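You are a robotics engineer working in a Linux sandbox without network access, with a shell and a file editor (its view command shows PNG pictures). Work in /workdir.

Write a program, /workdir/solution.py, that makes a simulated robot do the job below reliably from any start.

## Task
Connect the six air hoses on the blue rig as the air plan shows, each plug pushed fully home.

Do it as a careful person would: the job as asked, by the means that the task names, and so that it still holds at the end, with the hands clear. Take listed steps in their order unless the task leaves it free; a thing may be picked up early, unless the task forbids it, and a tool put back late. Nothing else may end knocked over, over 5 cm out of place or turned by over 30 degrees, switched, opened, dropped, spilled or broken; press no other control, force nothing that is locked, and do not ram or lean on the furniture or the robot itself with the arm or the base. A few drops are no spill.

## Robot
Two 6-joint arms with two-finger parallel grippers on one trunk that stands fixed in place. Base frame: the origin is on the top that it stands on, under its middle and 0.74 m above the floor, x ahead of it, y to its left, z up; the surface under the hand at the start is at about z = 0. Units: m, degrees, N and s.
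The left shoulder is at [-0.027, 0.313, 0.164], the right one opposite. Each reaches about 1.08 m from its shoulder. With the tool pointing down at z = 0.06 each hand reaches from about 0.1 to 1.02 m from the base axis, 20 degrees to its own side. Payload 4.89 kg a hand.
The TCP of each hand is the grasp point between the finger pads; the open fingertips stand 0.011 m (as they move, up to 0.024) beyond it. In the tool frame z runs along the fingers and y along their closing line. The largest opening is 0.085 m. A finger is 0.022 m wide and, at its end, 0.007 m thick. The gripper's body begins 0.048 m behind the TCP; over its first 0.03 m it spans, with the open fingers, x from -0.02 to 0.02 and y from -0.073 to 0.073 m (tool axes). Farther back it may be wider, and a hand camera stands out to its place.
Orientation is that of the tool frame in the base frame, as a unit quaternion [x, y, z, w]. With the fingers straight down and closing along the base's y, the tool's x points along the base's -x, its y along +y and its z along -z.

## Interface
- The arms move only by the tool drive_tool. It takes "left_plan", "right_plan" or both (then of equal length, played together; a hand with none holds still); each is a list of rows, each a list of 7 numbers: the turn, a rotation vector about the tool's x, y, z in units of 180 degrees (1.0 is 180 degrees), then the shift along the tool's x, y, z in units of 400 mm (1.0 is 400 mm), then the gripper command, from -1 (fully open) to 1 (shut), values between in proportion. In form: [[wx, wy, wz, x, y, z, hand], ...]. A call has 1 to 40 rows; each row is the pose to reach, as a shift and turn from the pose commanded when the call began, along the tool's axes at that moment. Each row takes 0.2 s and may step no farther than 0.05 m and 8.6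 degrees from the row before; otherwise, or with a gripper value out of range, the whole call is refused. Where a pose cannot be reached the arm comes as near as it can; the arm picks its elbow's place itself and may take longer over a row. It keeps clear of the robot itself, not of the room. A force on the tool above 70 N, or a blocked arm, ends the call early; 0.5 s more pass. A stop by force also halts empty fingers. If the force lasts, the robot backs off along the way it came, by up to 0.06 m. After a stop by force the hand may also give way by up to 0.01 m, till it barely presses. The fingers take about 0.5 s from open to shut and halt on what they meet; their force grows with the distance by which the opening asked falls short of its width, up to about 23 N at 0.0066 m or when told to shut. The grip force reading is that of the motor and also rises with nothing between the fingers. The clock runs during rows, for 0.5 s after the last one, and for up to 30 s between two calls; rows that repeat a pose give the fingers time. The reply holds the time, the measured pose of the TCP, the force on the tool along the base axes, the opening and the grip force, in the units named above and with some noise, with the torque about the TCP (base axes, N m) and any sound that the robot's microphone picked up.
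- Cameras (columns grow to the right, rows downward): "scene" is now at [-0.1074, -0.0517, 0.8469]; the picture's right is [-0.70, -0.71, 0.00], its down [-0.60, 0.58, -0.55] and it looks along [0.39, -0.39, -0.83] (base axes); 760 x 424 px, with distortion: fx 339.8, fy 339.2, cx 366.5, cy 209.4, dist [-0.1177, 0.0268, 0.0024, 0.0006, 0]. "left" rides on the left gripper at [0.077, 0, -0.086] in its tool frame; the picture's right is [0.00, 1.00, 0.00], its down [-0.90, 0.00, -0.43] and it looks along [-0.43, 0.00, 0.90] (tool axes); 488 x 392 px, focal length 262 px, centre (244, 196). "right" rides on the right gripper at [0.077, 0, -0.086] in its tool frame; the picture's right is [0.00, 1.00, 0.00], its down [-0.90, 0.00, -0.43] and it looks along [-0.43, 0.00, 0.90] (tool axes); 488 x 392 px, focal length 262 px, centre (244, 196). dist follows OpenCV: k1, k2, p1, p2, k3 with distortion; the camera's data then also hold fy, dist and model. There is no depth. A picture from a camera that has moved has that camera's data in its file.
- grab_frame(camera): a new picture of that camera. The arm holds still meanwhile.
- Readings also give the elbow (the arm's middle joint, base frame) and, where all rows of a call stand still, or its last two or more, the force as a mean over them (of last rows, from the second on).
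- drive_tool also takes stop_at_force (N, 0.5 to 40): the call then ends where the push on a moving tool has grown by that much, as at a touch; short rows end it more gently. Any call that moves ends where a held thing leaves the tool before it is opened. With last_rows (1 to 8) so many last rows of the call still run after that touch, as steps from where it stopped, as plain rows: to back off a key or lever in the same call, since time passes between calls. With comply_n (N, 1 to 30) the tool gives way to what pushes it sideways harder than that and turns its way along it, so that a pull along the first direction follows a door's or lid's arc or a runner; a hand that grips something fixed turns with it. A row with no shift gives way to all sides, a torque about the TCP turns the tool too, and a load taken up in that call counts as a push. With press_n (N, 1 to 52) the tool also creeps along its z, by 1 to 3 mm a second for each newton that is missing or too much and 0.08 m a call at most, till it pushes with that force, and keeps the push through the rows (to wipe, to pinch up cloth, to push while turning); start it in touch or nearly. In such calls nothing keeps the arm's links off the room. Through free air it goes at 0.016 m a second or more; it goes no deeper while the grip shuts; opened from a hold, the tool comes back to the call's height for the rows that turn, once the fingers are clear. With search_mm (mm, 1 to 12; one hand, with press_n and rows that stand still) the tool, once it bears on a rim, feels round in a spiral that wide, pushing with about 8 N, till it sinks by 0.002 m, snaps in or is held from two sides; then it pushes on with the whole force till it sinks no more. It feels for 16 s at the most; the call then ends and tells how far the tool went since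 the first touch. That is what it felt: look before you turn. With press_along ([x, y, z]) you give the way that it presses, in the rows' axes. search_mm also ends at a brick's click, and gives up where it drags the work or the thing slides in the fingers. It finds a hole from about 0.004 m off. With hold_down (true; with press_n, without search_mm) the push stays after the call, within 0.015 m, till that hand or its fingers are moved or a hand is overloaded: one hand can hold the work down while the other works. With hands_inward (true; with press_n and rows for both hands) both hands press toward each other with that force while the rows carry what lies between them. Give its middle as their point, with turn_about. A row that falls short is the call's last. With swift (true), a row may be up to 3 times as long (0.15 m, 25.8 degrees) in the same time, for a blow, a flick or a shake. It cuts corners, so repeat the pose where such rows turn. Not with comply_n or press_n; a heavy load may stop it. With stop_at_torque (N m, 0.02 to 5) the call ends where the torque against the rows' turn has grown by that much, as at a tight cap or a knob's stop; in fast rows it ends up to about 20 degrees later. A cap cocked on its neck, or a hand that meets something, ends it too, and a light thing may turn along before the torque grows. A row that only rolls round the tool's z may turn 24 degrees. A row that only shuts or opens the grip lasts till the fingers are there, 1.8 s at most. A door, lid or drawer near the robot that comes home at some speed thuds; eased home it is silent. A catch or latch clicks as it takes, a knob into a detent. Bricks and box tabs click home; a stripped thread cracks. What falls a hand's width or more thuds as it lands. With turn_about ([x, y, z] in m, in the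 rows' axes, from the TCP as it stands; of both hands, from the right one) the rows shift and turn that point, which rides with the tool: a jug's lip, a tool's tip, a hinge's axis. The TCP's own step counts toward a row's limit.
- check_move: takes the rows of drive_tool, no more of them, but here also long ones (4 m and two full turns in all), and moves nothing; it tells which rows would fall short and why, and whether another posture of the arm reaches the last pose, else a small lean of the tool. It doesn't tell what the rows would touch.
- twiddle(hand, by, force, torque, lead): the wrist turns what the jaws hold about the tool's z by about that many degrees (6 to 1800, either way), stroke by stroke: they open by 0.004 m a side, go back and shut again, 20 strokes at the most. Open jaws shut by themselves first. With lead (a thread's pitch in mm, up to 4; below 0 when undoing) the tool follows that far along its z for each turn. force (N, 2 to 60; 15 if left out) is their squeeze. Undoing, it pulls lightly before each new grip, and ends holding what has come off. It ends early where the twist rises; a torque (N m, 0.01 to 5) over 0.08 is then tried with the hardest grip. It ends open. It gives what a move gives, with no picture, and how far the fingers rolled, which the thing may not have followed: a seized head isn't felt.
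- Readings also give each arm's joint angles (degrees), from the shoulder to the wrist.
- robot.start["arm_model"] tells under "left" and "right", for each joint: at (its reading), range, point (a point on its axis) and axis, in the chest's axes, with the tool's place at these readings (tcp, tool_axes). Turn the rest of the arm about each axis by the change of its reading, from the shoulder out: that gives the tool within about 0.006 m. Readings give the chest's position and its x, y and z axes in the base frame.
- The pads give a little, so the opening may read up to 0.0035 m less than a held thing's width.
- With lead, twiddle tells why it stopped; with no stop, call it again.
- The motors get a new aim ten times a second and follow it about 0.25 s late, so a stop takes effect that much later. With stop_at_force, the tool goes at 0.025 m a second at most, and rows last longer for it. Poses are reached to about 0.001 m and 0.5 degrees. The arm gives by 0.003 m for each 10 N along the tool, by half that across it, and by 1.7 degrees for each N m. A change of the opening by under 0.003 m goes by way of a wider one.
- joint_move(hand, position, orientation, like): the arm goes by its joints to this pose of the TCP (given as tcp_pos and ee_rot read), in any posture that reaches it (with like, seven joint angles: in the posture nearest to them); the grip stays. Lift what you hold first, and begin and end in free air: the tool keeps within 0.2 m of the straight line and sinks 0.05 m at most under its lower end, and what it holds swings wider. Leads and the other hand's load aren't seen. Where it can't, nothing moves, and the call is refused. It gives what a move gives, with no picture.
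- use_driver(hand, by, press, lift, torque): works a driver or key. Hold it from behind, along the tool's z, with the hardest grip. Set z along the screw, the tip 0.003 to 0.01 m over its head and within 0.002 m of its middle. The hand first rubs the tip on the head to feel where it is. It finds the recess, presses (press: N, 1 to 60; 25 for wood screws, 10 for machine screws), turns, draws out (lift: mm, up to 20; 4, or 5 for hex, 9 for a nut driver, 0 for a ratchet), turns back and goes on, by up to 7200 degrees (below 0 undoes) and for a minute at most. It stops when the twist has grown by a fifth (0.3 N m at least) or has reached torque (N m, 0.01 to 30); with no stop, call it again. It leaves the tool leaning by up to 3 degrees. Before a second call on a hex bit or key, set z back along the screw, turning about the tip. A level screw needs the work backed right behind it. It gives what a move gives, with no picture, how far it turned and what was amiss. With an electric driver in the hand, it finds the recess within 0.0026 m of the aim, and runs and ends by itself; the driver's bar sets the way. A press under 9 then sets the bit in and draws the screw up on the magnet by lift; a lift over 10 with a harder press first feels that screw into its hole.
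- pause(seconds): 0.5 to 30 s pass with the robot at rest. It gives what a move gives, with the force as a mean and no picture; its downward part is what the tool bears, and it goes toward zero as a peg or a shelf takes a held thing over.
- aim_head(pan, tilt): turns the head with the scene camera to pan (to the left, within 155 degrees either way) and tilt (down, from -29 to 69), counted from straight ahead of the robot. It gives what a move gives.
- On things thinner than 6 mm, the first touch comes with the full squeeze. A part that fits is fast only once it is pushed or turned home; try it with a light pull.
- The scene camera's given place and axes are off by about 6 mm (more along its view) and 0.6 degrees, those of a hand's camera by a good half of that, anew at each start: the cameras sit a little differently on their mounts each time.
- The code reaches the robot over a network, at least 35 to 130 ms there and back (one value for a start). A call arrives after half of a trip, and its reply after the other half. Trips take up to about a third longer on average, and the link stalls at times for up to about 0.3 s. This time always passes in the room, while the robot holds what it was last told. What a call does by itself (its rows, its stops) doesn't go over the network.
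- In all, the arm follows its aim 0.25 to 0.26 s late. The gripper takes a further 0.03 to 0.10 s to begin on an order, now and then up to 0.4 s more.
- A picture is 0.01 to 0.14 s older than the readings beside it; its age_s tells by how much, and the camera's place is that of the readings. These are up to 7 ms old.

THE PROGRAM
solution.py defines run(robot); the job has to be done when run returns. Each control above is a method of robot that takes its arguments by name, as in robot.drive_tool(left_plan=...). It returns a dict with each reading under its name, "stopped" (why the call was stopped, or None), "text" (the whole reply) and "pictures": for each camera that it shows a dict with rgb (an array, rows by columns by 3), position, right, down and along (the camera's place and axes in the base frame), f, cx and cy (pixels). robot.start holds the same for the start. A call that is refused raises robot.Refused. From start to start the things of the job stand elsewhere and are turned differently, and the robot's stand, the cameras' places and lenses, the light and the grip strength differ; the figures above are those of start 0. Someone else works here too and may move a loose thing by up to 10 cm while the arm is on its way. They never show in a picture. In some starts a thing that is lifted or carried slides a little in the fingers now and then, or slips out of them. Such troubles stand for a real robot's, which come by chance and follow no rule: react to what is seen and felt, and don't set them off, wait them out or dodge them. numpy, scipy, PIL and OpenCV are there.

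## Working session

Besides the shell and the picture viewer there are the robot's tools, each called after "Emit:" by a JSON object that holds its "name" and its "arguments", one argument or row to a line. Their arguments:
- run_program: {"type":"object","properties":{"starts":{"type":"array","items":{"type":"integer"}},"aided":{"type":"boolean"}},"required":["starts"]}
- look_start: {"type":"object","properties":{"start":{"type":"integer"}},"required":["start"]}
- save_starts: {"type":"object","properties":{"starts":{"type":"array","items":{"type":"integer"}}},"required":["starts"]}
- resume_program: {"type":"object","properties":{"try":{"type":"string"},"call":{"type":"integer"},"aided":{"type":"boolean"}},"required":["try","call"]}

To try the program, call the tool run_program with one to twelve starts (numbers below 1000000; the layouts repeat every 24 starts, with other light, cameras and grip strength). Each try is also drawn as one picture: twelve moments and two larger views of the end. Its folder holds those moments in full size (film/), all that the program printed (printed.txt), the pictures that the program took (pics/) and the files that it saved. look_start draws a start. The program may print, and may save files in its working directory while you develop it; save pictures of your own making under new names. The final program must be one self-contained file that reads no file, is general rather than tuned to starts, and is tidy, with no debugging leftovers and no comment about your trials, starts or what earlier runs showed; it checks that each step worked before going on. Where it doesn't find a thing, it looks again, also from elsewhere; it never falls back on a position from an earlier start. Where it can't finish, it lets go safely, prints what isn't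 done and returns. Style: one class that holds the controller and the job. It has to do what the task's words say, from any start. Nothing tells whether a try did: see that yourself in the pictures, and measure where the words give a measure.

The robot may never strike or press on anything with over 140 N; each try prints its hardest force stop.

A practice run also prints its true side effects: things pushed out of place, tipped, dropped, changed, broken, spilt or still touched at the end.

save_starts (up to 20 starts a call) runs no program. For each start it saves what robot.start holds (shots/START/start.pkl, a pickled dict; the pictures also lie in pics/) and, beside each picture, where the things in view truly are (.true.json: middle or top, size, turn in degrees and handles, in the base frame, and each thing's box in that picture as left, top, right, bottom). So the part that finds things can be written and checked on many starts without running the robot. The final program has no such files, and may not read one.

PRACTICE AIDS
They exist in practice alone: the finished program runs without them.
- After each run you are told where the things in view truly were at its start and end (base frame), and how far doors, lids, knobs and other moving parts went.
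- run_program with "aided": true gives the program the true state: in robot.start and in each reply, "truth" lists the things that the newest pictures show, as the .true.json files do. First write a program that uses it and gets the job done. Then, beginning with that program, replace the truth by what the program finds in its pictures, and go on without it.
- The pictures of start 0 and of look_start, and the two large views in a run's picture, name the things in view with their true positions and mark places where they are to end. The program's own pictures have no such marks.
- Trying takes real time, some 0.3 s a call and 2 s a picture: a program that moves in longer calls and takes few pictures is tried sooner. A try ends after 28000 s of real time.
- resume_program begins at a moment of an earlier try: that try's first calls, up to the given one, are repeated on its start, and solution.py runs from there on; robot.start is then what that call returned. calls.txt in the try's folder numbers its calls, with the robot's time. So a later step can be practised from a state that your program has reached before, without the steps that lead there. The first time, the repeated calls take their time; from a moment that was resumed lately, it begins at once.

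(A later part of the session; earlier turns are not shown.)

```bash
cd /workdir; cat src/c_plugs.py
```

```text
    # ------------------------------------------------------------------ finding plugs

    def tint(self, view, colour):
        """How much each pixel looks like this colour, from 0 to 1."""
        if colour not in view.maps:
            rgb = cv2.GaussianBlur(view.rgb.astype(np.float32), (0, 0), 0.6) / self.white[view.camera]
            hue, saturation, value = cv2.split(cv2.cvtColor(rgb, cv2.COLOR_RGB2HSV))
            sheen = 1.5 / (value + 1) + 0.25 * ramp(np.abs(hue - TINTS["blue"][0]), 40, 20)
            if colour == "black":
                level = cv2.blur(cv2.morphologyEx(cv2.medianBlur(value, 5), cv2.MORPH_CLOSE, np.ones((35, 35))), (25, 25))
                level = np.maximum(level, 0.6 * np.median(value[view.clear > 0.5]))
                like = ramp(value / level, 0.8, 0.5) * ramp(saturation - sheen, 0.13, 0.06)
            elif colour == "blackest":
                darkest = cv2.erode(cv2.medianBlur(value, 5), cv2.getStructuringElement(cv2.MORPH_ELLIPSE, (17, 17)))
                like = self.tint(view, "black") * ramp(value / (darkest + 3), 1.9, 1.3)
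            elif colour == "steel":
                like = ramp(saturation - sheen, 0.13, 0.07)
            else:
                off = np.radians(hue - TINTS[colour][0])
                like = ramp(saturation * np.cos(off) / TINTS[colour][1], 0.3, 0.8)
                like *= ramp(saturation * np.abs(np.sin(off)), *((0.06, 0.025) if colour == "blue" else (0.16, 0.08)))
            view.maps[colour] = like.astype(np.float32)
        return view.maps[colour]

    def sleeve_votes(self, colour, views, points, blind):
        """How well a sleeve-sized blob with brass nearby shows at each point.

        A picture that doesn't see a point counts against it with the share given as blind.
        """
        votes, weights = 0, 0.05
        for view in views:
            pixels = project(view, points)
            seen = visible(view, points)
            if seen.max() < 0.5:
                continue
            scale = view.lens[0, 0] / np.median((points[seen > 0.5] - view.pos) @ view.rot[2])
            core, wide = (cv2.GaussianBlur(self.tint(view, name) * view.clear, (0, 0), scale * size)
                          for name, size in ((colour, 0.0035), (BESIDE[colour], 0.011)))
            reach = 2 * int(scale * 0.02) + 1
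            brass = cv2.dilate(cv2.GaussianBlur(self.tint(view, "brass"), (0, 0), scale * 0.002), np.ones((reach, reach)))
            weight = min(scale / 600, 1.5) ** 2
            votes = votes + weight * seen * sample((core - 0.7 * wide) * ramp(brass, -0.2, 0.5), pixels)
            weights = weights + weight * np.maximum(seen, blind)
        return votes / weights + np.zeros(len(points))

    def plug_scores(self, colour, views, shoulder, along, blind=0.0):
        """How well plugs at these poses fit the pictures, from 0 to 1."""
        sleeve = ((-0.0045, 0.0054), (0, 0.007), (0.0045, 0.0054), (-0.0105, 0), (0.0105, 0))
        spots = np.array([(t, *side) for side in sleeve for t in (-0.020, -0.012, -0.004)]
                         + [(t, 0, 0.0037) for t in (0.011, 0.018, 0.025)]
                         + [(-0.0285, -0.0015, 0.004), (-0.0285, 0.0015, 0.004), (-0.039, 0, 0.003)])
        total, weights = 0, 0.05
        for view in views:
            across = cross(along, unit(shoulder - view.pos))
            axes = np.stack([along, unit(across), cross(along, unit(across))], -2)
            points = shoulder[..., None, :] + spots @ axes
            pixels = project(view, points)
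            like = sample(self.tint(view, colour), pixels)
            rows = like[..., :9].reshape(like.shape[:-1] + (3, 3)).mean(-1)
            stray = sample(self.tint(view, BESIDE[colour]), pixels[..., 9:18, :])
            fill = 0.5 * rows.mean(-1) + 0.5 * np.minimum(rows[..., 0], rows[..., 2])
            brass = sample(self.tint(view, "brass"), pixels[..., 18:20, :]).mean(-1)
            clear = visible(view, points[..., [0, 1, 18, 15, 16, 17], :])
            steel = sample(self.tint(view, "steel"), pixels[..., 15:18, :]) * (1 - 0.7 * stray[..., 6:])
            steel = (0.5 + (steel - 0.5) * clear[..., 3:]).mean(-1)
            score = (fill * (1 - 0.6 * stray[..., :6].mean(-1)) * ramp(brass, -0.25, 0.7) * ramp(steel, -0.7, 0.6)
                     * ramp(like[..., 20], -2, 0.5))
            seen = clear[..., :3].min(-1) * ramp(np.linalg.norm(across, axis=-1), 0, 0.7)
            weight = np.minimum(0.45 / np.linalg.norm(shoulder - view.pos, axis=-1), 1.5) ** 2
            total, weights = total + weight * seen * score, weights + weight * np.maximum(seen, blind)
        return total / weights

    @staticmethod
    def draw_plug(sight, eye, shoulder, along, blur):
        """Which share of each line of sight meets the plug's stem, sleeve, cone and first bit of hose."""
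        cosine = sight @ along
        sine = np.sqrt(np.maximum(1 - cosine ** 2, 0.02))
        offset = shoulder - eye
        aside = np.abs(sight @ cross(offset, along)) / sine
        place = (cosine * (sight @ offset) - offset @ along) / sine ** 2
        shares = []
        for start, end, radius in (STEM, SLEEVE, CONE, STUB):
            cap = np.abs(cosine) * np.sqrt(np.maximum(radius ** 2 - aside ** 2, 0))
            edges = (radius - aside, (place - start) * sine + cap, (end - place) * sine + cap)
            shares.append(np.prod([0.5 + 0.5 * np.tanh(edge / blur) for edge in edges], 0))
        rest = 1.0
        for k in (3, 2, 1, 0) if offset @ along > 0 else (0, 1, 2, 3):
            shares[k], rest = shares[k] * rest, rest * (1 - shares[k])
        return shares

    def fit_plug(self, colour, views, shoulder, along, prior):
        """Refines a plug's pose against the pictures; prior(shoulder, along) gives further errors to keep small."""
        for softness in (2.0, 0.9):
            patches = []
            for view in views:
                scale = view.lens[0, 0] / max((shoulder - view.pos) @ view.rot[2], 0.05)
                ends = np.clip(project(view, shoulder + np.outer([-0.028, 0.008], along)), -999, 999).round().astype(int)
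                area = cv2.line(np.zeros(view.clear.shape, np.uint8), *map(tuple, ends.tolist()), 1, int(0.024 * scale) + 2)
                v, u = np.nonzero(area * (view.clear > 0.9) * (view.range > np.linalg.norm(shoulder - view.pos) - 0.03))
                keep = (u + v) % 2 == 0 if len(u) > 1200 else slice(None)
                u, v = u[keep], v[keep]
                if len(u) < 30:
                    continue
                sight, blur = rays(view, np.stack([u, v], -1)), softness / scale
                weight = 1 - self.draw_plug(sight, view.pos, shoulder + 0.001 * along, along, blur)[0] * (colour == "black")
                for name in [name for name in self.seated if self.seated[name] == colour]:
                    weight *= ramp(sum(self.draw_plug(sight, view.pos, self.port(name, view.camera), -UP, 0.001)), 0.2, 0.02)
                maps = [self.tint(view, name)[v, u] for name in (colour, BESIDE[colour], "brass")]
                patches.append((view.pos, sight, blur, weight, *maps))
            base, axes = shoulder, frame(along, np.roll(along, 1) + 0.3)

            def pose(x):
                return base + x[:3] * 0.001, unit(axes @ [x[3] * 0.03, x[4] * 0.03, 1])

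            def errors(x):
                out = [prior(*pose(x)), 0.02 * x]
                for eye, sight, blur, weight, like, stray, brass in patches:
                    _, sleeve, cone, stub = self.draw_plug(sight, eye, *pose(x), blur)
                    if colour == "yellow":
                        out += [weight * (sleeve + stub + cone - np.maximum(like, brass))]
                    else:
                        excess = (sleeve + stub) * (1 - like) - (1 - sleeve - stub) * stray
                        out += [weight * excess, 0.7 * weight * (cone - brass)]
                return np.concatenate(out)

            shoulder, along = pose(least_squares(errors, np.zeros(5), max_nfev=12, xtol=1e-2, ftol=1e-3).x)
        return shoulder, along

    @staticmethod
    def lying_prior(lying):
        return lambda shoulder, along: (shoulder[2] + along[2] * np.array([0, -0.024]) - 0.007) / (0.002 if lying else 1.0)

    def find_plugs(self, colour, views, centre, size, lying, count=6):
        """The plugs of one colour that the pictures show in a box, best first."""
        step = max(0.003, np.sqrt(size[0] * size[1]) / (110 if lying else 55))
        axes = [c + np.arange(-s, s + 1e-6, step) for c, s in zip(centre, size)]
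        points = np.stack(np.meshgrid(*axes), -1).reshape(-1, 3)
        seated = self.seated_plugs(views[-1].camera)
        points = points[np.minimum(np.minimum(self.off_rig(points), points[:, 2]), off_spheres(points, seated)) > 0.003]
        blind = 0.0 if lying else 0.5
        votes = self.sleeve_votes(colour, views, points, blind)
        if lying:
            ways = heading(np.arange(0, 360, 10))
        else:
            height = np.linspace(-0.998, 0.6, 350)
            ways = heading(137.508 * np.arange(350)) * np.sqrt(1 - height[:, None] ** 2) + UP * height[:, None]
        shifts = np.array([0.006, 0.009, 0.012, 0.015, 0.018])[:, None, None]
        guesses = []
        for _ in range(3 * count):
            if votes.max() < 0.12:
                break
            middle = points[votes.argmax()]
            votes[np.linalg.norm(points - middle, axis=1) < 0.011] = 0
            shoulders, alongs = np.broadcast_arrays(middle + shifts * ways, ways)
            scores = self.plug_scores(colour, views, shoulders, alongs, blind)
            k = np.unravel_index(scores.argmax(), scores.shape)
            guesses.append((scores[k], shoulders[k], alongs[k]))

        plugs = []
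        for score, shoulder, along in sorted(guesses, key=lambda guess: -guess[0])[:count]:
            if score > 0.15:
                shoulder, along = self.fit_plug(colour, views, shoulder, along, self.lying_prior(lying))
                score = float(self.plug_scores(colour, views, shoulder, along, blind))
                plugs.append(plug_at(colour, *laid_flat(shoulder, along, 0.0025), score))
        plugs.sort(key=lambda plug: -plug.score)
        return [plug for k, plug in enumerate(plugs) if plug.score > 0.3 and off_spheres(plug.middle, seated) > 0.002
                and all(np.linalg.norm(plug.middle - other.middle) > 0.011 for other in plugs[:k])]

    def hose_evidence(self, colour, views, points, ways):
        """How well a thin line of this colour shows at these points and runs these ways, from 0 to 1."""
        total, weights = 0, 0.05
        for view in views:
            across = 0.008 * unit(cross(ways, points - view.pos))
            middle, left, right = sample(self.tint(view, colour), project(view, [points, points + across, points - across]))
            weight = visible(view, points) * np.minimum(0.45 / np.linalg.norm(points - view.pos, axis=-1), 1.2) ** 2
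            total, weights = total + weight * np.sqrt(np.maximum(middle - 0.5 * (left + right), 0)), weights + weight
        return (total / weights) ** 2

    def trace(self, plug, twin, views):
        """Follows a hose through the pictures from one of its plugs, toward the other if that is known."""
        count = 39
        step = HOSE_LENGTH / count
        bends = np.array([(0, 0, 1)] + [UP + np.tan(bend) * way for bend, number in ((0.12, 4), (0.26, 8), (0.45, 12), (0.68, 12))
                                        for way in heading(np.arange(number) * 360 / number)])
        views = sorted(views, key=lambda view: -visible(view, plug.shoulder - np.outer([0, 0.08, 0.16], plug.along)).sum()
                       / np.linalg.norm(view.pos - plug.shoulder))[:4]
        lines, ways, scores = (plug.shoulder + CONE[0] * plug.along)[None, None], -plug.along[None], np.zeros(1)
        for k in range(count):
            ways = unit(bends) @ frame(ways, UP + [1e-3, 0, 0]).transpose(0, 2, 1)
            points = lines[:, -1:] + step * ways
            points[..., 2] = np.maximum(points[..., 2], WIDTHS["hose"] / 2)
            ways = unit(points - lines[:, -1:])
            scores = scores[:, None] + self.hose_evidence(plug.colour, views, points, ways)
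            scores -= (bends[:, :2] ** 2).sum(-1) + 0.12 * ramp(points[..., 2], 0.003, 0.012)
            if twin is not None:
                rest = np.linalg.norm(points - twin.shoulder - CONE[0] * twin.along, axis=-1)
                scores -= 20 * np.maximum(rest - (count - k) * step, 0)
            order = np.argsort(-scores, None)[:2500]
            cells = np.hstack([points.reshape(-1, 3)[order] // 0.003, ways.reshape(-1, 3)[order] // 0.25]) @ 31.0 ** np.arange(6)
            keep = np.unravel_index(order[np.sort(np.unique(cells, return_index=True)[1])[:400]], scores.shape)
            lines, ways, scores = np.hstack([lines[keep[0]], points[keep][:, None]]), ways[keep], scores[keep]
        return lines[0]
```

```bash
cd /workdir; cat src/d_plan.py
```

```text
    # ------------------------------------------------------------------ choosing a grasp

    def arches(self, but=None):
        """The hoses off the table but one, as rows of x, y, z and how much it matters to push them."""
        stiffness = 1 + np.linspace(-1, 1, 31) ** 4
        return [np.column_stack([hose, stiffness * (1 if self.connected(colour) else 3)])
                for colour, hose in self.hoses.items() if colour != but]

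    def strewn(self, plug):
        """The loose hoses round something that is to be gripped, in the form of arches."""
        points = np.vstack([np.zeros((0, 3))] + [hose.outline[::2] for hose in self.lying.values()])
        aside = np.linalg.norm(cross(points - plug.middle, plug.along), axis=1)
        distance = np.linalg.norm(points - plug.middle, axis=1)
        points = points[(distance < 0.18) & ((aside > 0.005) | (distance > 0.06))]
        return [np.column_stack([points, np.full(len(points), 3)])] if len(points) else []

    @staticmethod
    def brushing(hand, q, hoses):
        """For rows of joint angles, a cost for how deeply the hand would push into these hoses."""
        part, centres, radius = arm_spheres(hand, q, GRASP_GAP)
        centres, reach = centres[..., part > 2, :], np.float32(radius[part > 2, None] + 0.007)
        camera = np.float32(1 + 0.7 * (arm_model(GRASP_GAP)[1][part > 2, 6:7] > 0.03))
        depths = [((reach - distances(centres, hose[:, :3])) * camera).max((-2, -3)) * hose[:, 3] for hose in hoses]
        return 30 * sum(depth.max(-1, initial=0) for depth in depths)

    def pose_costs(self, hand, points, rots, hoses, other=None):
        """For rows of poses that the hand passes through: how tight they are; infinite where one isn't possible.

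        The other arm counts as parked unless its joint angles are given.
        """
        q = inverse(hand, points, rots)
        fingertips = points[..., 2] + finger_reach(GRASP_GAP) * rots[..., 2, 2] - 0.012 * np.abs(rots[..., 2, 1])
        usable = ((q >= JOINT_LOW) & (q <= JOINT_HIGH)).all((-1, -2)) & (np.abs(np.diff(q, axis=-2)).max((-1, -2)) < 1)
        usable &= ((fingertips > 0) & (rots[..., 2, 2] < 0.3)).all(-1)
        q, out = q[usable], np.full(usable.shape, np.inf)
        if not usable.any():
            return out
        margins = self.margins(hand, q, GRASP_GAP, other=self.parking[OTHER[hand]] if other is None else other).min(-2)
        cost = 0.5 * ramp(margins[..., 2:9].min(-1), 0.025, 0) + 0.5 * ramp(np.abs(np.sin(q[..., 4])).min(-1), 0.55, 0.3)
        cost += 0.5 * ramp(np.minimum(q - JOINT_LOW, JOINT_HIGH - q).min((-1, -2)), 0.15, 0)
        cost += 0.4 * ramp(margins[..., [1, 10]].min(-1), 0.004, 0)
        free = margins.min(-1) >= 0
        cost[free] += self.brushing(hand, q[free], hoses)
        out[usable] = np.where(free, cost, np.inf)
        return out

    def ground(self, points):
        """The height of the rig or the table under these points."""
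        return np.max([box[4] * (box_distance((points - self.rig) * LEVEL - UP, box) < 0) for box in RIG_BOXES], 0)

    def grasps(self, hand, plug, part, hoses, other=None):
        """The ways in which a hand can go in to grip this part of a plug."""
        spot = plug.middle - 0.035 * (part == "hose") * plug.along
        height = spot[2] - self.ground(spot)
        depths = (0.012, 0.007) if height > 0.015 else (np.clip(height - 0.001, 0.002, 0.006),)
        grips = [(*grip_pose(part, *grip, depth), 0.3 * (depth < depths[0])) for grip in GRIPS[part] for depth in depths]
        at, axes, shallow = map(np.array, zip(*grips))
        frames = frame(plug.along, UP + [1e-3, 0, 0]) @ frame(UP, heading(np.arange(0, 360, 15)))
        way_in = at[:, None] - np.array([[0], [0.035], [LEAD_IN]]) * axes[:, None, :, 2]
        points, rots = plug.shoulder + way_in @ frames.transpose(0, 2, 1)[:, None], frames[:, None] @ axes
        costs = self.pose_costs(hand, points, rots[:, :, None], hoses, other) + shallow
        q = inverse(hand, points[:, :, 0], rots)
        return [SimpleNamespace(cost=costs[i, k], hand=hand, plug=plug, part=part, frame=frames[i], at=at[k], axes=axes[k],
                                q=q[i, k], ready=part != "hose") for i, k in np.argwhere(np.isfinite(costs))]

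    @remembered
    def fit_table(self, hold, port, second):
        """For each azimuth, the cost of pushing a plug held like this into a port, and the joint angles on the way."""
        home, upright, z = self.port(port, hold.hand), plug_frame(AZIMUTHS), hold.axes[:, 2]
        way = hold.at - np.vstack([np.outer(DESCENT, UP), RELEASE * z, RELEASE * z + 0.07 * unit(UP + z)])
        poses = home + way @ upright.transpose(0, 2, 1), (upright @ hold.axes)[:, None]
        hoses = self.arches(hold.plug.colour)
        hoses += [np.column_stack([hose_curve(self.port(twin_port(port)), -UP, home, -UP), np.full(31, 1.5)])] * second
        costs = self.pose_costs(hold.hand, *poses, hoses) + 0.2 * abs(z[2] - 0.7)
        costs += sum(0.8 * ramp(heading(AZIMUTHS) @ side, 0.7, 1) for name, side in self.blocked if name == port)
        return costs, np.nan_to_num(inverse(hold.hand, *poses))

    @remembered
    def fit_goals(self, hold, helper=None):
        """Where a hand can go to fit its plug, with a helper's hand waiting near: costs, ports, joint angles of each."""
        hand, colour, rows = hold.hand, hold.plug.colour, []
        for port in self.free_ports(colour):
            costs, way = self.fit_table(hold, port, helper is None)
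            usable = np.flatnonzero(costs < costs.min() + 1.5)
            if helper is None:
                rows += [(costs[k], port, way[k, 0]) for k in usable]
            elif len(usable):
                later = min(np.sort(self.fit_table(usual_hold(hand, colour, "sleeve", grip), twin_port(port), True)[0])[:2].mean()
                            for grip in GRIPS["sleeve"])
                q, waiting = self.waiting_places(helper, port)
                bearings = unit((self.held_pose(helper, q)[0] - self.port(port)) * LEVEL)
                for k in usable[::len(usable) // 15 + 1] if len(q) and np.isfinite(later) else []:
                    apart = arms_apart(hand, way[k, [0, -1], None], GRASP_GAP, q, GRASP_GAP).min(0)
                    total = costs[k] + later + waiting + ramp(apart, 0.05, 0) + ramp(bearings @ heading(AZIMUTHS[k]), 0.1, 0.9)
                    rows += [(total[i], port, way[k, 0], q[i]) for i in np.argsort(total + 99 * (apart < 0.003))[:8] if apart[i] > 0.003]
        rows = sorted(rows, key=lambda row: row[0])[:100]
        return [np.array(column) for column in zip(*rows)] or [np.zeros(0)]

    def fitting_cost(self, hand, colour, hold=None):
        """The least cost of fitting the free plugs of a hose with this hand, the next of them with this hold."""
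        helper = [] if self.home(colour) else [usual_hold(OTHER[hand], colour, "stem", (0, 1))]
        holds = [hold] if hold else [usual_hold(hand, colour, "sleeve", grip) for grip in GRIPS["sleeve"]]
        return min(np.append(self.fit_goals(hold, *helper)[0], [9, 9])[:2].mean() for hold in holds)

    def clutter(self, option, views):
        """How much of other hoses and plugs shows where the fingers would come down."""
        tips = option.at[2] + finger_reach(GRASP_GAP) * option.axes[2, 2]
        beside = option.plug.shoulder + np.array([(-0.003, y, tips + z) for y in (-0.02, -0.016, -0.012, 0.012, 0.016, 0.02)
                                                  for z in np.arange(-0.015, 0.016, 0.003)]) @ option.frame.T
        shares = [np.max([sample(self.tint(view, colour), project(view, beside)) for colour in PLAN], 0).mean()
                  for view in views if visible(view, beside).mean() > 0.9]
        return min(shares, default=0.05)

    def misses(self, option):
        """How often a grasp like this one has failed."""
        return sum(old.hand == option.hand and np.linalg.norm(old.plug.middle - option.plug.middle) < 0.012
                   and old.frame[:, 0] @ option.frame[:, 0] > 0.8 for old in self.missed)

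    def handles(self, hose):
        """Places along a lying hose, each as the plug that would be gripped there by its hose."""
        found = []
        for k in range(3, len(hose.line) - 3, 2):
            point, along = hose.line[k], hose.ways[k] * (1 if 2 * k > len(hose.line) else -1)
            if point[2] < 0.009:
                point, along = point * LEVEL + WIDTHS["hose"] / 2 * UP, unit(along * LEVEL)
            tail = HOSE_LENGTH * max(k / len(hose.line), 1 - k / len(hose.line))
            if hose.seen[k] > 0.4:
                found.append(plug_at(hose.plugs[0].colour, point + 0.047 * along, along, 0.8 * hose.seen[k], tail=tail))
        return found

    def choose_pick(self, hands, colour, views):
        """The best way to pick up a hose, or the free end of one; it also settles which hand is to fit the plugs."""
        plugs = [self.loose[colour]] if colour in self.loose else self.lying[colour].plugs
        ideal = {hand: self.fitting_cost(hand, colour) for hand in self.rig_fit}
        for parts in (("sleeve", "stem"), ("sleeve", "stem", "hose")):
            options = []
            for hand, part in product(hands, parts):
                fitter = {"sleeve": hand, "stem": OTHER[hand], "hose": min(ideal, key=ideal.get)}[part]
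                if ideal.get(fitter, 9) > min(ideal.values()) + 3:
                    continue
                for plug in plugs + (self.handles(self.lying[colour]) if part == "hose" and colour in self.lying else []):
                    for option in self.grasps(hand, plug, part, self.arches() + self.strewn(plug)):
                        option.fitter, later = fitter, ideal[fitter] + {"sleeve": PASSING, "stem": 0.2, "hose": 2 * PASSING}[part]
                        if part == "sleeve":
                            option.ready = self.fitting_cost(hand, colour, option) < later
                            later = min(later, self.fitting_cost(hand, colour, option))
                        option.cost += later + self.stem_cost(option) + 1 - plug.score + 1.2 * self.misses(option)
                        options.append(option)
            options = sorted(options, key=lambda option: option.cost)[:30]
            for option in options if colour in self.lying else []:
                option.cost += 8 * self.clutter(option, views)
            options.sort(key=lambda option: option.cost)
            best = next((option for option in options if self.lifting(option, option.q) is not None), None)
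            if best and best.cost < min(ideal.values()) + 2 * PASSING:
                break
        return best

    @staticmethod
    def stem_cost(option):
        """How much a grip on the stem is in the way of the hand that is to take the sleeve."""
        return (option.part == "stem") * (0.3 * (option.axes[2, 0] < 0) + 0.5 * max(option.axes[2, 2], 0))

    def catches(self, hand, plug, other, twist):
        """The ways for the empty hand to take the plug that the other one offers at these joint angles, best first."""
        colour, giver = plug.colour, self.held[OTHER[hand]]
        hose = np.column_stack([self.hose_to(plug, other), np.full(31, 3)])
        options = self.grasps(hand, plug, "sleeve" if hand == self.fitter else "stem", self.arches(colour) + [hose], other)
        for option in options:
            option.later = self.fitting_cost(hand, colour, option) if hand == self.fitter else 0
            option.cost += option.later + self.stem_cost(option) + self.misses(option)
            option.cost += 0.02 * np.abs(option.q - self.joints(hand)).max() ** 2
        options.sort(key=lambda option: option.cost)
        sides = [option.frame.tobytes() for option in options]
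        options = [option for k, option in enumerate(options) if sides[:k].count(sides[k]) < 3 and option.later < 9][:30]
        for option in options:
            starts = [(option, option.q)] + [(giver, other)] * (not self.home(colour))
            starts.sort(key=lambda start: start[0].hand != self.fitter)
            if starts[0][0].hand == self.fitter and all(hold.ready for hold, _ in starts):
                option.cost += min([entry[0] for entry in self.fittings(starts, twist)], default=9) - option.later
        return sorted(options, key=lambda option: option.cost)

    # ------------------------------------------------------------------ choosing where to carry a plug

    def free_ports(self, colour):
        return [name for name in PLAN[colour] if name not in self.seated]

    def connected(self, colour):
        return not self.free_ports(colour)

    def home(self, colour):
        """The plugs of a hose that are home, each as its shoulder and axes."""
        return [(self.port(name), plug_frame(0)) for name in PLAN[colour] if name in self.seated]

    @staticmethod
    def held_pose(hold, q):
        """The shoulder and axes of a held plug at these joint angles."""
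        p, rot = forward(hold.hand, q)
        axes = rot @ hold.axes.T
        return p - axes @ hold.at, axes

    def offered(self, hold, q):
        """The plug that a hand offers to the other: the one it holds if the first is home, else the one that hangs."""
        (shoulder, axes), plug = self.held_pose(hold, q), hold.plug
        if self.home(plug.colour):
            return plug_at(plug.colour, shoulder, axes[:, 2], doubt=0.025)
        return plug_at(plug.colour, hanging_from(shoulder, axes[:, 2], plug.tail), -UP, doubt=0.09)

    def hose_to(self, plug, q=None):
        """The curve of a hose from its plug that is home, or else is held at these joint angles, to this one."""
        ends = self.home(plug.colour) or [self.held_pose(hold, self.joints(hand) if q is None else q)
                                          for hand, hold in self.held.items()]
        return hose_curve(ends[0][0], ends[0][1][:, 2], plug.shoulder, plug.along)

    def strain(self, moves):
        """For holds with rows of joint angles along the first axis: the length of hose needed, and the twist gained."""
        ends = self.home(moves[0][0].plug.colour) + [self.held_pose(hold, q) for hold, q in moves]
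        if len(ends) < 2:
            return np.zeros(moves[0][1].shape[:-1]), np.zeros(moves[0][1].shape[1:-1])
        length, angle = hose_strain(*ends)
        return length + HOSE_LENGTH - min(hold.plug.tail for hold, _ in moves), wrap(np.diff(angle, axis=0)).sum(0)

    def move_costs(self, moves, twist, weight):
        """For holds with their joint angles and goals: the cost of going there straight, and the hose's twist then."""
        t = np.linspace(0, 1, 17).reshape((-1,) + (1,) * moves[0][2].ndim)
        length, gained = self.strain([(hold, q + t * (goals - q)) for hold, q, goals in moves])
        travel = sum(np.abs((goals - q) * JOINT_WEIGHT).max(-1) ** 2 for _, q, goals in moves)
        return 0.04 * travel + weight * (twist + gained) ** 2 + ramp(length.max(0), 0.28, 0.4), twist + gained

    def fittings(self, starts, twist):
        """From holds with their joint angles, the fitter's first: goals over a port, each with that port; best first."""
        if not len(self.fit_goals(*[hold for hold, _ in starts])[0]):
            return []
        costs, ports, *goals = self.fit_goals(*[hold for hold, _ in starts])
        costs = costs + self.move_costs([(*start, goal) for start, goal in zip(starts, goals)], twist, 0.15)[0]
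        return [(costs[k], {hold.hand: goal[k] for (hold, _), goal in zip(starts, goals)}, str(ports[k])) for k in np.argsort(costs)]

    def poises(self, hold, shoulders, frames, other=None):
        """Of these poses for a held plug, the possible ones: their joint angles and costs."""
        points, rots = shoulders + frames @ hold.at, frames @ hold.axes
        way = points[:, None] - np.array([[0], [LEAD_IN]]) * rots[:, None, :, 2]
        costs = self.pose_costs(hold.hand, way, rots[:, None], self.arches(hold.plug.colour), other)
        q, costs = inverse(hold.hand, points, rots)[np.isfinite(costs)], costs[np.isfinite(costs)]
        solid, soft = self.load_margins(hold, q, False)
        return q[solid > 0.02], (costs + 1.5 * ramp(soft, 0.05, 0))[solid > 0.02]

    @remembered
    def waiting_places(self, hold, port):
        """Where a hand can hold its plug while the other plug of the hose goes down into a port."""
        bearing, out, height, swing, pitch, roll = self.rng.uniform((0, 0.06, 0.13, -70, 0, 0), (360, 0.24, 0.3, 70, 100, 360),
                                                                    (9000, 6)).T
        shoulders = self.port(port) * LEVEL + out[:, None] * heading(bearing) + height[:, None] * UP
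        frames = plug_frame(bearing + swing, pitch, roll)
        needed = [hose_strain((self.port(port) + rise * UP, plug_frame(0)), (shoulders, frames))[0] for rise in (0, DESCENT[0])]
        keep = np.max(needed, 0) < hold.plug.tail - 0.045
        q, costs = self.poises(hold, shoulders[keep], frames[keep])
        best = np.argsort(costs + self.rng.uniform(0, 0.5, len(q)))[:160]
        return q[best], costs[best]

    def showing_places(self, hold):
        """Where a hand can hold its plug so that the other one hangs in the open, best low over the bare table."""
        samples = self.rng.uniform((0.22, -0.35, 0.17, 0, 85, 0), (self.rig[0] + 0.2, 0.35, 0.4, 360, 150, 360), (6000, 6))
        tips, frames = samples[:, :3] - STEM[1] * UP, plug_frame(*samples[:, 3:].T)
        keep = np.min([self.off_rig(tips), self.off_card(tips), off_spheres(tips, self.hose_points(hold.plug.colour)),
                       off_spheres(tips, MAST) - 0.08], 0) > 0.12
        q, costs = self.poises(hold, (samples[:, :3] - hanging_from(0, frames[..., 2], hold.plug.tail))[keep], frames[keep])
        shoulders = self.held_pose(hold, q)[0]
        below = shoulders * LEVEL
        bare = np.min([self.off_rig(below), self.off_card(below), off_spheres(below, self.feet()), below[:, 1] - self.rig[1] + 0.45], 0)
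        return q, costs + 0.6 * ramp(bare, 0.15, 0) + shoulders[:, 2] - 0.4

    def meetings(self, hold):
        """Goals for a hand at which the other one can take the plug that it offers, best first."""
        hand, seats = hold.hand, [name for name in PLAN[hold.plug.colour] if name in self.seated]
        q, costs = self.waiting_places(hold, *seats) if seats else self.showing_places(hold)
        travel, twists = self.move_costs([(hold, self.joints(hand), q)], self.twist, 0.03)
        costs, found = costs + travel, []
        for k in np.argsort(costs + self.rng.uniform(0, 0.6, len(q)))[:40]:
            options = self.catches(OTHER[hand], self.offered(hold, q[k]), q[k], twists[k])
            if options:
                found.append((costs[k] + np.mean([option.cost for option in options[:3]]) + 1 / len(options), {hand: q[k]}))
            if len(found) == 16:
                break
        return sorted(found, key=lambda entry: entry[0])

    def partings(self, hold):
        """Goals for both hands at which this plug is held where it would hang from the other anyway, best first."""
        keeper, found = self.held[OTHER[hold.hand]], []
        q, costs = self.showing_places(keeper)
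        costs = costs + 0.04 * np.abs((q - self.joints(keeper.hand)) * JOINT_WEIGHT).max(-1) ** 2
        for k in np.argsort(costs)[:16]:
            shoulder, axes = self.held_pose(keeper, q[k])
            frames = plug_frame(*self.rng.uniform(0, (360, 45, 360), (150, 3)).T)
            own, total = self.poises(hold, hanging_from(shoulder, axes[:, 2], hold.plug.tail) + 0.015 * UP, frames, q[k])
            if len(own):
                moves = [(hold, self.joints(hold.hand), own), (keeper, self.joints(keeper.hand), q[k, None])]
                total += costs[k] + self.move_costs(moves, self.twist, 0.05)[0]
                found.append((total.min(), {hold.hand: own[total.argmin()], keeper.hand: q[k]}))
        return sorted(found, key=lambda entry: entry[0])

    # ------------------------------------------------------------------ carrying

    def load_margins(self, hold, q, hanging):
        """The free distance of a held plug, and of one that hangs from it, from solid things and from other hoses."""
        shoulder, axes = self.held_pose(hold, q)
        load, width = [shoulder + t * axes[..., 2] for t in (-0.01, 0.012, 0.028)], [0.008] * 3
        if hanging:
            far = hanging_from(shoulder, axes[..., 2], hold.plug.tail) - STEM[1] * UP
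            load, width = load + [shoulder + t * (far - shoulder) for t in (0.5, 0.75, 1)], width + [0.04] * 3
        load = np.stack(load, -2)
        fixed = np.vstack([self.seated_plugs(hold.hand), MAST] + [self.body(hand)[:4] for hand in HANDS]
                          + [self.body(hand) for hand in HANDS if hand not in self.held])
        solid = np.min([self.off_rig(load), self.off_card(load), load[..., 2], off_spheres(load, fixed)], 0)
        return (solid - width).min(-1), (off_spheres(load, self.hose_points(hold.plug.colour)) - width).min(-1)

    def carry_margins(self, steps, room):
        """The margins of the arms that hold a hose, of its plugs, and of its length, for rows of their joint angles."""
        moves = [(self.held[hand], q) for hand, q in steps.items()]
        hanging = len(self.free_ports(moves[0][0].plug.colour)) > len(moves)
        columns = [HOSE_LENGTH - 0.025 - self.strain(moves)[0]]
        for hold, q in moves:
            solid, soft = self.load_margins(hold, q, hanging)
            columns += [self.margins(hold.hand, q, room=room, other=steps.get(OTHER[hold.hand]), but=hold.plug.colour),
                        solid, soft if room else solid]
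        return np.column_stack(columns)

    def lifting(self, hold, q):
        """Steps that raise a plug from these joint angles till it, or one that hangs from it, is clear; None if none do."""
        hand, (shoulder, _), (p, rot) = hold.hand, self.held_pose(hold, q), forward(hold.hand, q)
        outward = unit((p - self.body(hand)[0, :3]) * LEVEL)
        drifts = [heading(180) * 0.45] * int(self.off_card(shoulder) < 0.15) + [0 * outward, 0.2 * outward, -0.3 * outward]
        heights = (0.118, 0.105, shoulder[2] + 0.01) if self.home(hold.plug.colour) else (0.32, 0.22, 0.13, 0.05)
        for height, drift in product(heights, drifts):
            rise = height - shoulder[2]
            if rise < 0.009:
                return q[None]
            steps = inverse(hand, p + np.linspace(0.008 * UP, rise * (UP + drift), 20), rot[None])
            free = self.clearance(hand, steps, gap=WIDTHS["sleeve"], other=self.parking[OTHER[hand]])
            if free.min() > -0.002 and np.abs(np.diff(steps, axis=0)).max() < 0.5:
                return steps
        return None

    def plan_carry(self, entries):
        """The first of these goals to which there is a way that doesn't wind the hose up, and the steps of that way."""
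        for room, turns, count in ((0.015, 120, 3), (0.003, 200, 5), (0.0, 300, 8)):
            for entry in entries[:count]:
                hands = list(entry[1])

                def parted(q):
                    return {hand: q[:, 6 * k:6 * k + 6] for k, hand in enumerate(hands)}

                start, goal = np.concatenate([self.joints(hand) for hand in hands]), np.concatenate(list(entry[1].values()))
                steps = self.route(start, goal, np.tile(JOINT_WEIGHT, len(hands)), lambda q: self.carry_margins(parted(q), room), turns)
                if steps is not None:
                    twist = self.twist + self.strain([(self.held[hand], q) for hand, q in parted(steps).items()])[1]
                    if abs(twist) < max(4.2, abs(self.twist)) or not room:
                        return entry, parted(steps), twist
        raise Failed("no way to carry the hose on")
```

```bash
cd /workdir; cat src/e_job.py
```

```text
    # ------------------------------------------------------------------ finding the hoses

    def use(self, hand, gap):
        """Gives this hand the room to work, unless the other one holds a plug."""
        if OTHER[hand] not in self.held:
            self.park(OTHER[hand])
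        self.working, self.gap[hand] = hand, gap

    def survey(self, side):
        """Pictures that cover the table on one side of the rig."""
        x, y = np.mgrid[-0.36:0.18:0.03, -0.015:0.53:0.03]
        spots = self.rig + np.stack([x, side * y, 0 * x + SLEEVE[2]], -1).reshape(-1, 3)
        spots = spots[np.min([self.off_rig(spots * LEVEL), self.off_card(spots), off_spheres(spots, self.feet())], 0) > 0.01]
        near, seen, tried = distances(spots, spots) < 0.16, np.zeros(len(spots)), np.zeros(len(spots))
        views = []
        for _ in range(5):
            need = np.interp(seen, (0, 1, 1.6), (1, 0.25, 0)) * 0.5 ** tried
            patch = near[np.argmax(near @ need)]
            if need[patch].sum() < 6:
                break
            targets = spots[patch & (need >= np.median(need[patch]))]
            reach = {hand: np.linalg.norm(self.body(hand)[0, :2] - targets.mean(0)[:2]) for hand in self.rig_fit}
            for hand in sorted(reach, key=lambda hand: abs(reach[hand] - 0.4) + 0.15 * (hand != self.working)):
                self.use(hand, FULL_GAP)
                view = self.look_at(hand, targets, (0.38, 0.46), (55, 70, 88), lambda back, _: -2 * back[:, 2], 0.05)
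                if view is not None:
                    views.append(view)
                    seen += visible(view, spots) * ramp(np.linalg.norm(spots - view.pos, axis=1), 0.7, 0.55)
                    break
            tried += patch
        return views

    def views_round(self, hand, targets, ranges, elevations, count):
        """Pictures of a wide place from several sides."""
        self.use(hand, FULL_GAP)
        views = []

        def cost(back, _):
            return sum(2 * ramp(back @ unit(view.pos - targets.mean(0)), 0.7, 1) for view in views) - back[:, 2]

        for _ in range(count):
            view = self.look_at(hand, targets, ranges, elevations, cost, 0.04)
            views += [view] * (view is not None)
        return views

    def find_hose(self, colour, views, centre, size):
        """Finds a hose that lies loose, with its plugs and its line, and says whether it did."""
        plugs = self.find_plugs(colour, views, centre * LEVEL + SLEEVE[2] * UP, (*size, 0), True)
        if not plugs or plugs[0].score < 0.6:
            raised = self.find_plugs(colour, views, centre * LEVEL + 0.055 * UP, (*np.minimum(size, 0.22), 0.045), False)
            plugs = raised if raised and raised[0].score > max([0.5] + [plug.score for plug in plugs]) else plugs
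        if not plugs or plugs[0].score < 0.4:
            self.lying.pop(colour, None)
            return False
        plugs = plugs[:1] + [plug for plug in plugs[1:] if np.linalg.norm(plug.middle - plugs[0].middle) < 0.25][:1]
        line = self.trace(plugs[0], plugs[1] if plugs[1:] and plugs[1].score > 0.5 else None, views)
        ways = unit(np.gradient(line, axis=0))
        seen = self.hose_evidence(colour, views, line, ways)
        sure = np.minimum(maximum_filter1d(seen, 3, origin=1), maximum_filter1d(seen, 3, origin=-1)) > 0.45
        sure &= distances(line, np.array([plug.shoulder + CONE[0] * plug.along for plug in plugs])).min(-1) > 0.009
        outline = [point + way * shift for point, way in zip(line[sure], ways[sure]) for shift in (-0.003, 0, 0.003)]
        outline = np.array(outline + [plug.shoulder + t * plug.along for plug in plugs if plug.score > 0.5 or plug is plugs[0]
                                      for t in np.r_[-0.021:-0.002:0.003, 0.004:0.03:0.003]])
        self.lying[colour] = SimpleNamespace(plugs=plugs, line=line, ways=ways, seen=minimum_filter1d(seen, 3),
                                             outline=outline, under=[])
        return True

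    def note_crossings(self, colour, views):
        """Records which hoses hide a bit of this one, in the pictures that look at that bit from most nearly above."""
        hose = self.lying[colour]
        weights = np.array([visible(view, hose.outline) * unit(view.pos - hose.outline)[:, 2] ** 8 for view in views])

        def share(name):
            like = [sample(self.tint(view, name), project(view, hose.outline)) for view in views]
            return (weights * like).sum(0) / (weights.sum(0) + 0.02)

        hose.under = [name for name, other in self.lying.items() if name != colour and np.any(
            (share(name) - share(colour) > 0.7) & (distances(hose.outline, other.outline).min(-1) < 0.025))]

    def find_hoses(self):
        """Surveys the table and the rig and finds all hoses that still lie there."""
        first, second = (1, -1) if self.working == "left" else (-1, 1)
        self.overview = self.survey(first) + self.survey(second)
        self.overview += self.views_round(self.working, np.array([self.port(name) for name in PORTS]), (0.36, 0.44), (60, 85), 2)
        for colour in PLAN:
            if colour not in self.seated.values():
                self.find_hose(colour, self.overview, self.rig + (-0.04, 0.04, 0), (0.36, 0.57))
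        for colour in self.lying:
            self.note_crossings(colour, self.overview)

    def close_views(self, hand, targets, preferred, elevations, views, count=2):
        """Adds pictures of a place, each from well apart of the others, till there are so many."""
        def cost(back, _):
            return preferred(back) + sum(3 * ramp(np.abs(back @ unit(view.pos - targets.mean(0))), 0.65, 0.95)
                                         for view in views)

        for _ in range(count - len(views)):
            view = self.look_at(hand, targets, (0.2, 0.25, 0.32), elevations, cost, room=0.02)
            views = views + [view] * (view is not None)
        if not views:
            raise Failed("no place to look from")
        return views

    def sight_lying(self, colour):
        """Picks the hand for a hose on the table and takes a close look with it."""
        if colour not in self.lying:
            self.find_hoses()
        if colour not in self.lying:
            raise Failed("the %s hose was not found" % colour)
        hose, option = self.lying[colour], self.choose_pick(HANDS, colour, self.overview)
        hand, aim = (option.hand, option.plug) if option else (self.working, hose.plugs[0])
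        targets = np.vstack([aim.middle] + [plug.middle for plug in hose.plugs] + [hose.outline[::len(hose.outline) // 3]])
        self.use(hand, FULL_GAP)
        views = self.close_views(hand, targets, lambda back: 1.5 * np.abs(back @ aim.along) - back[:, 2], (45, 60, 75, 88), [])
        if not self.find_hose(colour, views, hose.plugs[0].middle, (0.15, 0.15)):
            raise Failed("the %s hose is not where it was" % colour)
        self.note_crossings(colour, views)
        return hand, views

    def pinned(self, plug, views):
        """Whether two pictures from well apart both show the plug."""
        backs = np.reshape([unit(view.pos - plug.middle) for view in views
                            if self.plug_scores(plug.colour, [view], plug.shoulder, plug.along) > 0.5], (-1, 3))
        return np.abs(backs @ backs.T).min(initial=1) < 0.9

    def sight_plug(self, hand, colour):
        """Measures the pose of a hose's free or offered plug, from close by. Returns the pictures, or None if it isn't there."""
        guess, views = self.loose[colour], []
        self.use(hand, GRASP_GAP)
        for count in (2, 3, 4, 5):
            targets = guess.shoulder + np.outer([0, -0.015, -0.03], guess.along)
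            views = self.close_views(hand, targets, lambda back: 1.5 * (back @ guess.along) ** 2, (5, 20, 32, 45, 60, 80), views, count)
            plugs = self.find_plugs(colour, views, guess.middle, np.full(3, max(guess.doubt, 0.03)), False, 4)
            for plug in plugs:
                if self.pinned(plug, views):
                    self.note_loose(plug)
                    return views
            if plugs and plugs[0].score > 0.45:
                guess = plug_at(colour, plugs[0].shoulder, plugs[0].along, doubt=max(guess.doubt * 0.7, 0.03))
            elif count > 2:
                break
        return None

    def sight_loose(self, colour):
        """Picks the hand for the free end of a hose whose other plug is home and takes a close look with it."""
        if colour not in self.loose:
            self.search_loose(colour)
        option = self.choose_pick(HANDS, colour, [])
        hand = option.hand if option else self.working
        views = self.sight_plug(hand, colour)
        if views is None:
            self.mistaken.append(self.loose.pop(colour).middle)
            raise Failed("the free %s plug was not where it was expected" % colour)
        return hand, views

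    def search_loose(self, colour):
        """Looks for the free plug of a half connected hose everywhere within the hose's reach."""
        base = self.home(colour)[0][0] * LEVEL
        hand = min(self.rig_fit, key=lambda hand: np.linalg.norm(self.body(hand)[0, :3] - base) + 0.1 * self.rng.random())
        views = self.views_round(hand, base + 0.14 * heading(np.arange(0, 360, 30)) + 0.02 * UP, (0.4, 0.46), (50, 65, 85), 4)
        plugs = []
        for height, size, lying in ((0.07, (0.1, 0.1, 0.063), False), (0.07, (0.31, 0.31, 0.063), False), (0.007, (0.31, 0.31, 0), True)):
            plugs += self.find_plugs(colour, views, base + height * UP, size, lying, 5) if views else []
        if not plugs:
            raise Failed("the free %s plug was not found" % colour)
        plug = max(plugs, key=lambda plug: plug.score - 0.25 * sum(np.linalg.norm(plug.middle - place) < 0.02 for place in self.mistaken))
        self.note_loose(plug_at(colour, plug.shoulder, plug.along, doubt=0.04))

    def note_loose(self, plug):
        """Records where the plug is that is to be taken next, and the hose that leads to it."""
        self.loose[plug.colour], self.hoses[plug.colour] = plug, self.hose_to(plug)

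    def note_held(self):
        """Records where the hose in the hands is."""
        hold = list(self.held.values())[-1]
        colour = hold.plug.colour
        if len(self.held) == 1:
            self.note_loose(self.offered(hold, self.joints(hold.hand)))
        else:
            shoulder, axes = self.held_pose(hold, self.joints(hold.hand))
            self.loose.pop(colour, None)
            self.hoses[colour] = self.hose_to(plug_at(colour, shoulder, axes[:, 2]))

    # ------------------------------------------------------------------ handling a plug

    def sight_again(self, option, views):
        """The pose of what is to be gripped, from one more picture taken just before it."""
        plug, view = option.plug, self.look(option.hand)
        if plug.tail < HOSE_LENGTH:
            shifts = np.arange(-0.008, 0.0081, 0.001)[:, None] * option.frame[:, 1]
            points = plug.shoulder + shifts[:, None] - np.outer([0.039, 0.047, 0.055], plug.along)
            scores = self.hose_evidence(plug.colour, [view], points, plug.along).mean(-1)
            shoulder, along, score = plug.shoulder + shifts[scores.argmax()], plug.along, scores.max()
        else:
            prior = self.lying_prior(plug.middle[2] < 0.01)
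            shoulder, along = self.fit_plug(plug.colour, views + [view], plug.shoulder, plug.along, prior)
            score = sample(self.tint(view, plug.colour), project(view, shoulder - np.outer([0.005, 0.012, 0.019], along))).max()
            shoulder, along = laid_flat(shoulder, along, 0.0015)
        if score < 0.25 and visible(view, plug.middle) > 0.9:
            raise Failed("the %s hose is no longer there" % plug.colour)
        return shoulder, along

    def take(self, option, views):
        """Goes in to grip, and records how the thing sits in the fingers."""
        hand, rot = option.hand, option.frame @ option.axes
        self.use(hand, GRASP_GAP)
        try:
            self.go(hand, inverse(hand, option.plug.shoulder + option.frame @ option.at - LEAD_IN * rot[:, 2], rot), room=0.02)
            shoulder, along = self.sight_again(option, views)
            axes = frame(along, option.frame[:, 0])
            goal, rot = shoulder + axes @ option.at, axes @ option.axes
            self.line(hand, goal - 0.03 * rot[:, 2], rot, hold=0, stop_at_force=8)
            if not self.line(hand, goal, step=0.005, hold=2, stop_at_force=8):
                self.line(hand, self.aim[hand][0] - 0.001 * rot[:, 2])
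            p, rot = self.pose(hand)
            if np.linalg.norm(p - goal) < 0.004:
                self.line(hand, gap=0.0, hold=1)
            if not self.holds(option):
                self.let_go(hand)
                raise Failed("the %s hose was missed" % option.plug.colour)
        except Failed:
            self.missed.append(option)
            raise
        flat = [1, 0, 1]
        option.at, option.axes = (p - shoulder) @ axes * flat, frame(rot[:, 2] @ axes * flat, rot[:, 0] @ axes * flat)
        self.held[hand] = option

    def holds(self, hold):
        """Whether the fingers have what they were meant to take."""
        excess = self.state[hold.hand + "_finger_gap"] - WIDTHS[hold.part]
        return self.gap[hold.hand] == 0 and -0.0035 < excess < 0.0015

    def let_go(self, hand):
        """Opens the fingers a little and takes them away."""
        self.held.pop(hand, None)
        self.line(hand, gap=GRASP_GAP - 0.002, hold=1)
        self.aim[hand] = self.pose(hand)
        self.shift(hand, -RELEASE * self.aim[hand][1][:, 2], hold=0, stop_at_force=8)
        self.withdraw(hand)

    def check_holds(self):
        """Notes which hands have lost their plug."""
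        for hand, hold in list(self.held.items()):
            gap, colour = self.state[hand + "_finger_gap"], hold.plug.colour
            if gap < 0.002:
                self.let_go(hand)
                self.forget(colour)
                raise Failed("the %s hose slipped from the %s hand" % (colour, hand))
            if not self.holds(hold):
                hold.ready = False

    def forget(self, colour):
        """Records that a plug has left a hand and has gone where it would."""
        self.loose.pop(colour, None)
        if self.held:
            self.note_held()
        elif not self.home(colour):
            self.hoses.pop(colour, None)

    def haul(self, steps, speed=0.6):
        """Moves the hands that hold a hose through these steps."""
        whole = self.follow(steps, speed, list(self.held.values())[0].plug.colour)
        self.check_holds()
        if self.state["stopped"]:
            self.withdraw(max(steps, key=lambda hand: np.linalg.norm(self.state[hand + "_contact_force"])))
            self.check_holds()
        self.note_held()
        if not whole:
            raise Failed("the hose was held up on the way")

    def carry(self, entries):
        """Takes the hose to the first of these goals that can be reached, and returns that entry."""
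        entry, steps, twist = self.plan_carry(entries)
        self.haul(steps)
        self.twist = twist
        return entry

    def lift(self, hold):
        steps = self.lifting(hold, self.joints(hold.hand))
        if steps is not None and len(steps) > 1:
            self.haul({hold.hand: steps}, 0.4)

    def snapped(self):
        return "snap" in str(self.state.get("heard"))

    def push_home(self, hold, port):
        """Feels the held plug into its port and presses it till it snaps in. Says whether it did."""
        hand, home = hold.hand, self.port(port, hold.hand)
        axes = frame(-UP, self.aim[hand][1] @ hold.axes[0])
        seated, rot = home + axes @ hold.at, axes @ hold.axes
        for shift in (0, 0.006, -0.006, 0.012, -0.012):
            self.line(hand, seated + (STEM[1] + 0.005) * UP + shift * axes[:, 0], rot, step=0.01, hold=2, stop_at_force=6)
            self.check_holds()
            self.line(hand, hold=0, press_n=18, search_mm=6, press_along=(self.aim[hand][1].T @ -UP).tolist())
            for loosen in (False, True):
                height = self.pose(hand)[0][2] - seated[2]
                if self.snapped() or height > 0.021:
                    break
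                self.check_holds()
                if loosen:
                    self.line(hand, gap=WIDTHS["sleeve"] + 0.004, hold=1)
                    self.line(hand, gap=0.0, hold=1)
                self.line(hand, self.aim[hand][0] - (max(height, 0) + 0.012) * UP, step=0.002, stop_at_force=18)
            if self.snapped():
                return True
            self.check_holds()
            self.line(hand, self.aim[hand][0] + (STEM[1] + 0.006 - height) * UP, step=0.005, stop_at_force=12)
        self.line(hand, seated + DESCENT[0] * UP, step=0.01, stop_at_force=10)
        return False

    def set_down(self):
        """Lowers whatever the hands hold as far as they can go, and lets it go."""
        for hand, hold in list(self.held.items()):
            del self.held[hand]
            for _ in range(2):
                if not self.shift(hand, -0.35 * UP, stop_at_force=4):
                    break
            self.let_go(hand)
            self.forget(hold.plug.colour)

    # ------------------------------------------------------------------ the job

    def pick_up(self, colour):
        """Takes a hose from the table, or its free end from wherever that has come to rest."""
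        hand, views = (self.sight_loose if self.home(colour) else self.sight_lying)(colour)
        if colour != self.next_hose():
            return
        option = self.choose_pick([hand], colour, views)
        if option is None:
            raise Failed("no way to take the %s hose" % colour)
        self.take(option, views)
        self.fitter, self.twist = option.fitter, 0.0
        self.lying.pop(colour, None)

    def pass_on(self, hold):
        """One hand offers a plug and the other takes it."""
        colour, taker = hold.plug.colour, OTHER[hold.hand]
        self.twist *= len(self.home(colour))
        self.carry(self.meetings(hold))
        views = self.sight_plug(taker, colour)
        self.check_holds()
        if views is None:
            raise Failed("the offered %s plug was not seen" % colour)
        options = self.catches(taker, self.loose[colour], self.joints(hold.hand), self.twist)
        if not options:
            raise Failed("no way to take the offered %s plug" % colour)
        self.take(options[0], views)
        if self.home(colour):
            self.let_go(hold.hand)
        self.note_held()

    def fit(self, hold):
        """Pushes a plug home, while the other hand holds the other end if that isn't home yet."""
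        hand, colour, hold.ready = hold.hand, hold.plug.colour, False
        starts = [(self.held[name], self.joints(name)) for name in (hand, OTHER[hand]) if name in self.held]
        port = self.carry(self.fittings(starts, self.twist))[2]
        if not self.push_home(hold, port):
            self.blocked.append((port, self.aim[hand][1] @ hold.axes[0]))
            raise Failed("the %s plug did not go in" % colour)
        self.seated[port] = colour
        del self.held[hand]
        if self.held:
            self.note_held()
        else:
            self.loose.pop(colour)
            self.hoses[colour] = hose_curve(self.port(port), -UP, self.port(twin_port(port)), -UP)
        self.let_go(hand)
        self.plans.clear()
        if not self.held:
            self.inspect()

    def work_on(self, colour):
        """Does the next step with a hose."""
        holds = sorted(self.held.values(), key=lambda hold: (hold.ready, hold.hand != self.fitter))
        if not holds:
            return self.pick_up(colour)
        hold = holds[0]
        if len(holds) == 1:
            self.lift(hold)
            self.use(hold.hand, 0.0)
        if hold.ready and hold.hand == self.fitter and len(holds) == len(self.free_ports(colour)):
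            self.fit(hold)
        elif len(holds) == 1:
            self.pass_on(hold)
        else:
            self.carry(self.partings(hold))
            self.let_go(hold.hand)
            self.note_held()

    def next_hose(self):
        """The hose to work on: one that is begun, else the next in the plan, unless another lies over its ports."""
        def rank(colour):
            return self.failures[colour] // 5 - 2 * len(self.home(colour))

        for hold in self.held.values():
            return hold.plug.colour
        waiting = [colour for colour in PLAN if not self.connected(colour) and self.failures[colour] < 20]
        if not waiting:
            return None
        first = min(waiting, key=rank)
        span = np.linspace(*[self.port(name)[:2] for name in PLAN[first]], 12)
        across = [colour for colour in waiting if colour in self.lying
                  and (distances(self.lying[colour].outline[:, :2], span).min(-1) < 0.025).sum() > 2]
        return min(across + [first], key=rank)

    def prepare(self):
        self.find_rig()
        self.choose_parking()
        for hand in HANDS[::-1]:
            self.use(hand, FULL_GAP)
            self.calibrate(hand)
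        if not self.rig_fit:
            raise Failed("the ports were not found")
        self.find_hoses()

    def connect_all(self):
        for _ in range(200):
            colour = self.next_hose()
            if colour is None:
                return
            try:
                self.work_on(colour)
            except (Failed, self.robot.Refused) as trouble:
                print("%s; trying again" % trouble)
                self.failures[colour] += 1
                self.plans.clear()
                if self.failures[colour] % 5 == 0:
                    self.set_down()

    def inspect(self):
        """Looks the rig over: notes how its hoses stand, and takes a plug that is not home as not connected."""
        hand, rises = self.working, np.arange(0.001, 0.032, 0.002)
        targets = np.array([self.port(name) + rise * UP for name in PORTS for rise in (0, 0.14)])
        views = self.views_round(hand, targets, (0.36, 0.42), (30, 45, 65), 4)
        if not views:
            return
        empty = [name for view in views for name in self.spot_ports(view, 0.003)]
        for name, colour in list(self.seated.items()):
            shoulders = self.port(name, hand) + rises[:, None] * UP
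            scores = self.plug_scores(colour, views, shoulders, 0 * shoulders - UP)
            if scores[:2].max() < (0.25 if name in empty else scores.max() - 0.3):
                print("the %s plug is not home in port %s" % (colour, name))
                del self.seated[name]
                self.loose.pop(colour, None)
                self.hoses.pop(colour, None)
                if self.home(colour):
                    self.note_loose(plug_at(colour, shoulders[scores.argmax()], -UP))
        for colour in filter(self.connected, PLAN):
            line = self.trace(*[plug_at(colour, self.port(name, hand), -UP) for name in PLAN[colour]], views)
            if self.hose_evidence(colour, views, line, unit(np.gradient(line, axis=0))).mean() > 0.25:
                self.hoses[colour] = line[np.linspace(0, len(line) - 1, 31).round().astype(int)]

    def run(self):
        try:
            self.prepare()
            self.connect_all()
        except (Failed, self.robot.Refused) as trouble:
            print("giving up: %s" % trouble)
        self.set_down()
        for hand in self.parking:
            self.park(hand)
        left = [colour for colour in PLAN if not self.connected(colour)]
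        print("not connected: " + ", ".join(left) if left else "all six hoses are connected")


def run(robot):
    HoseJob(robot).run()
```

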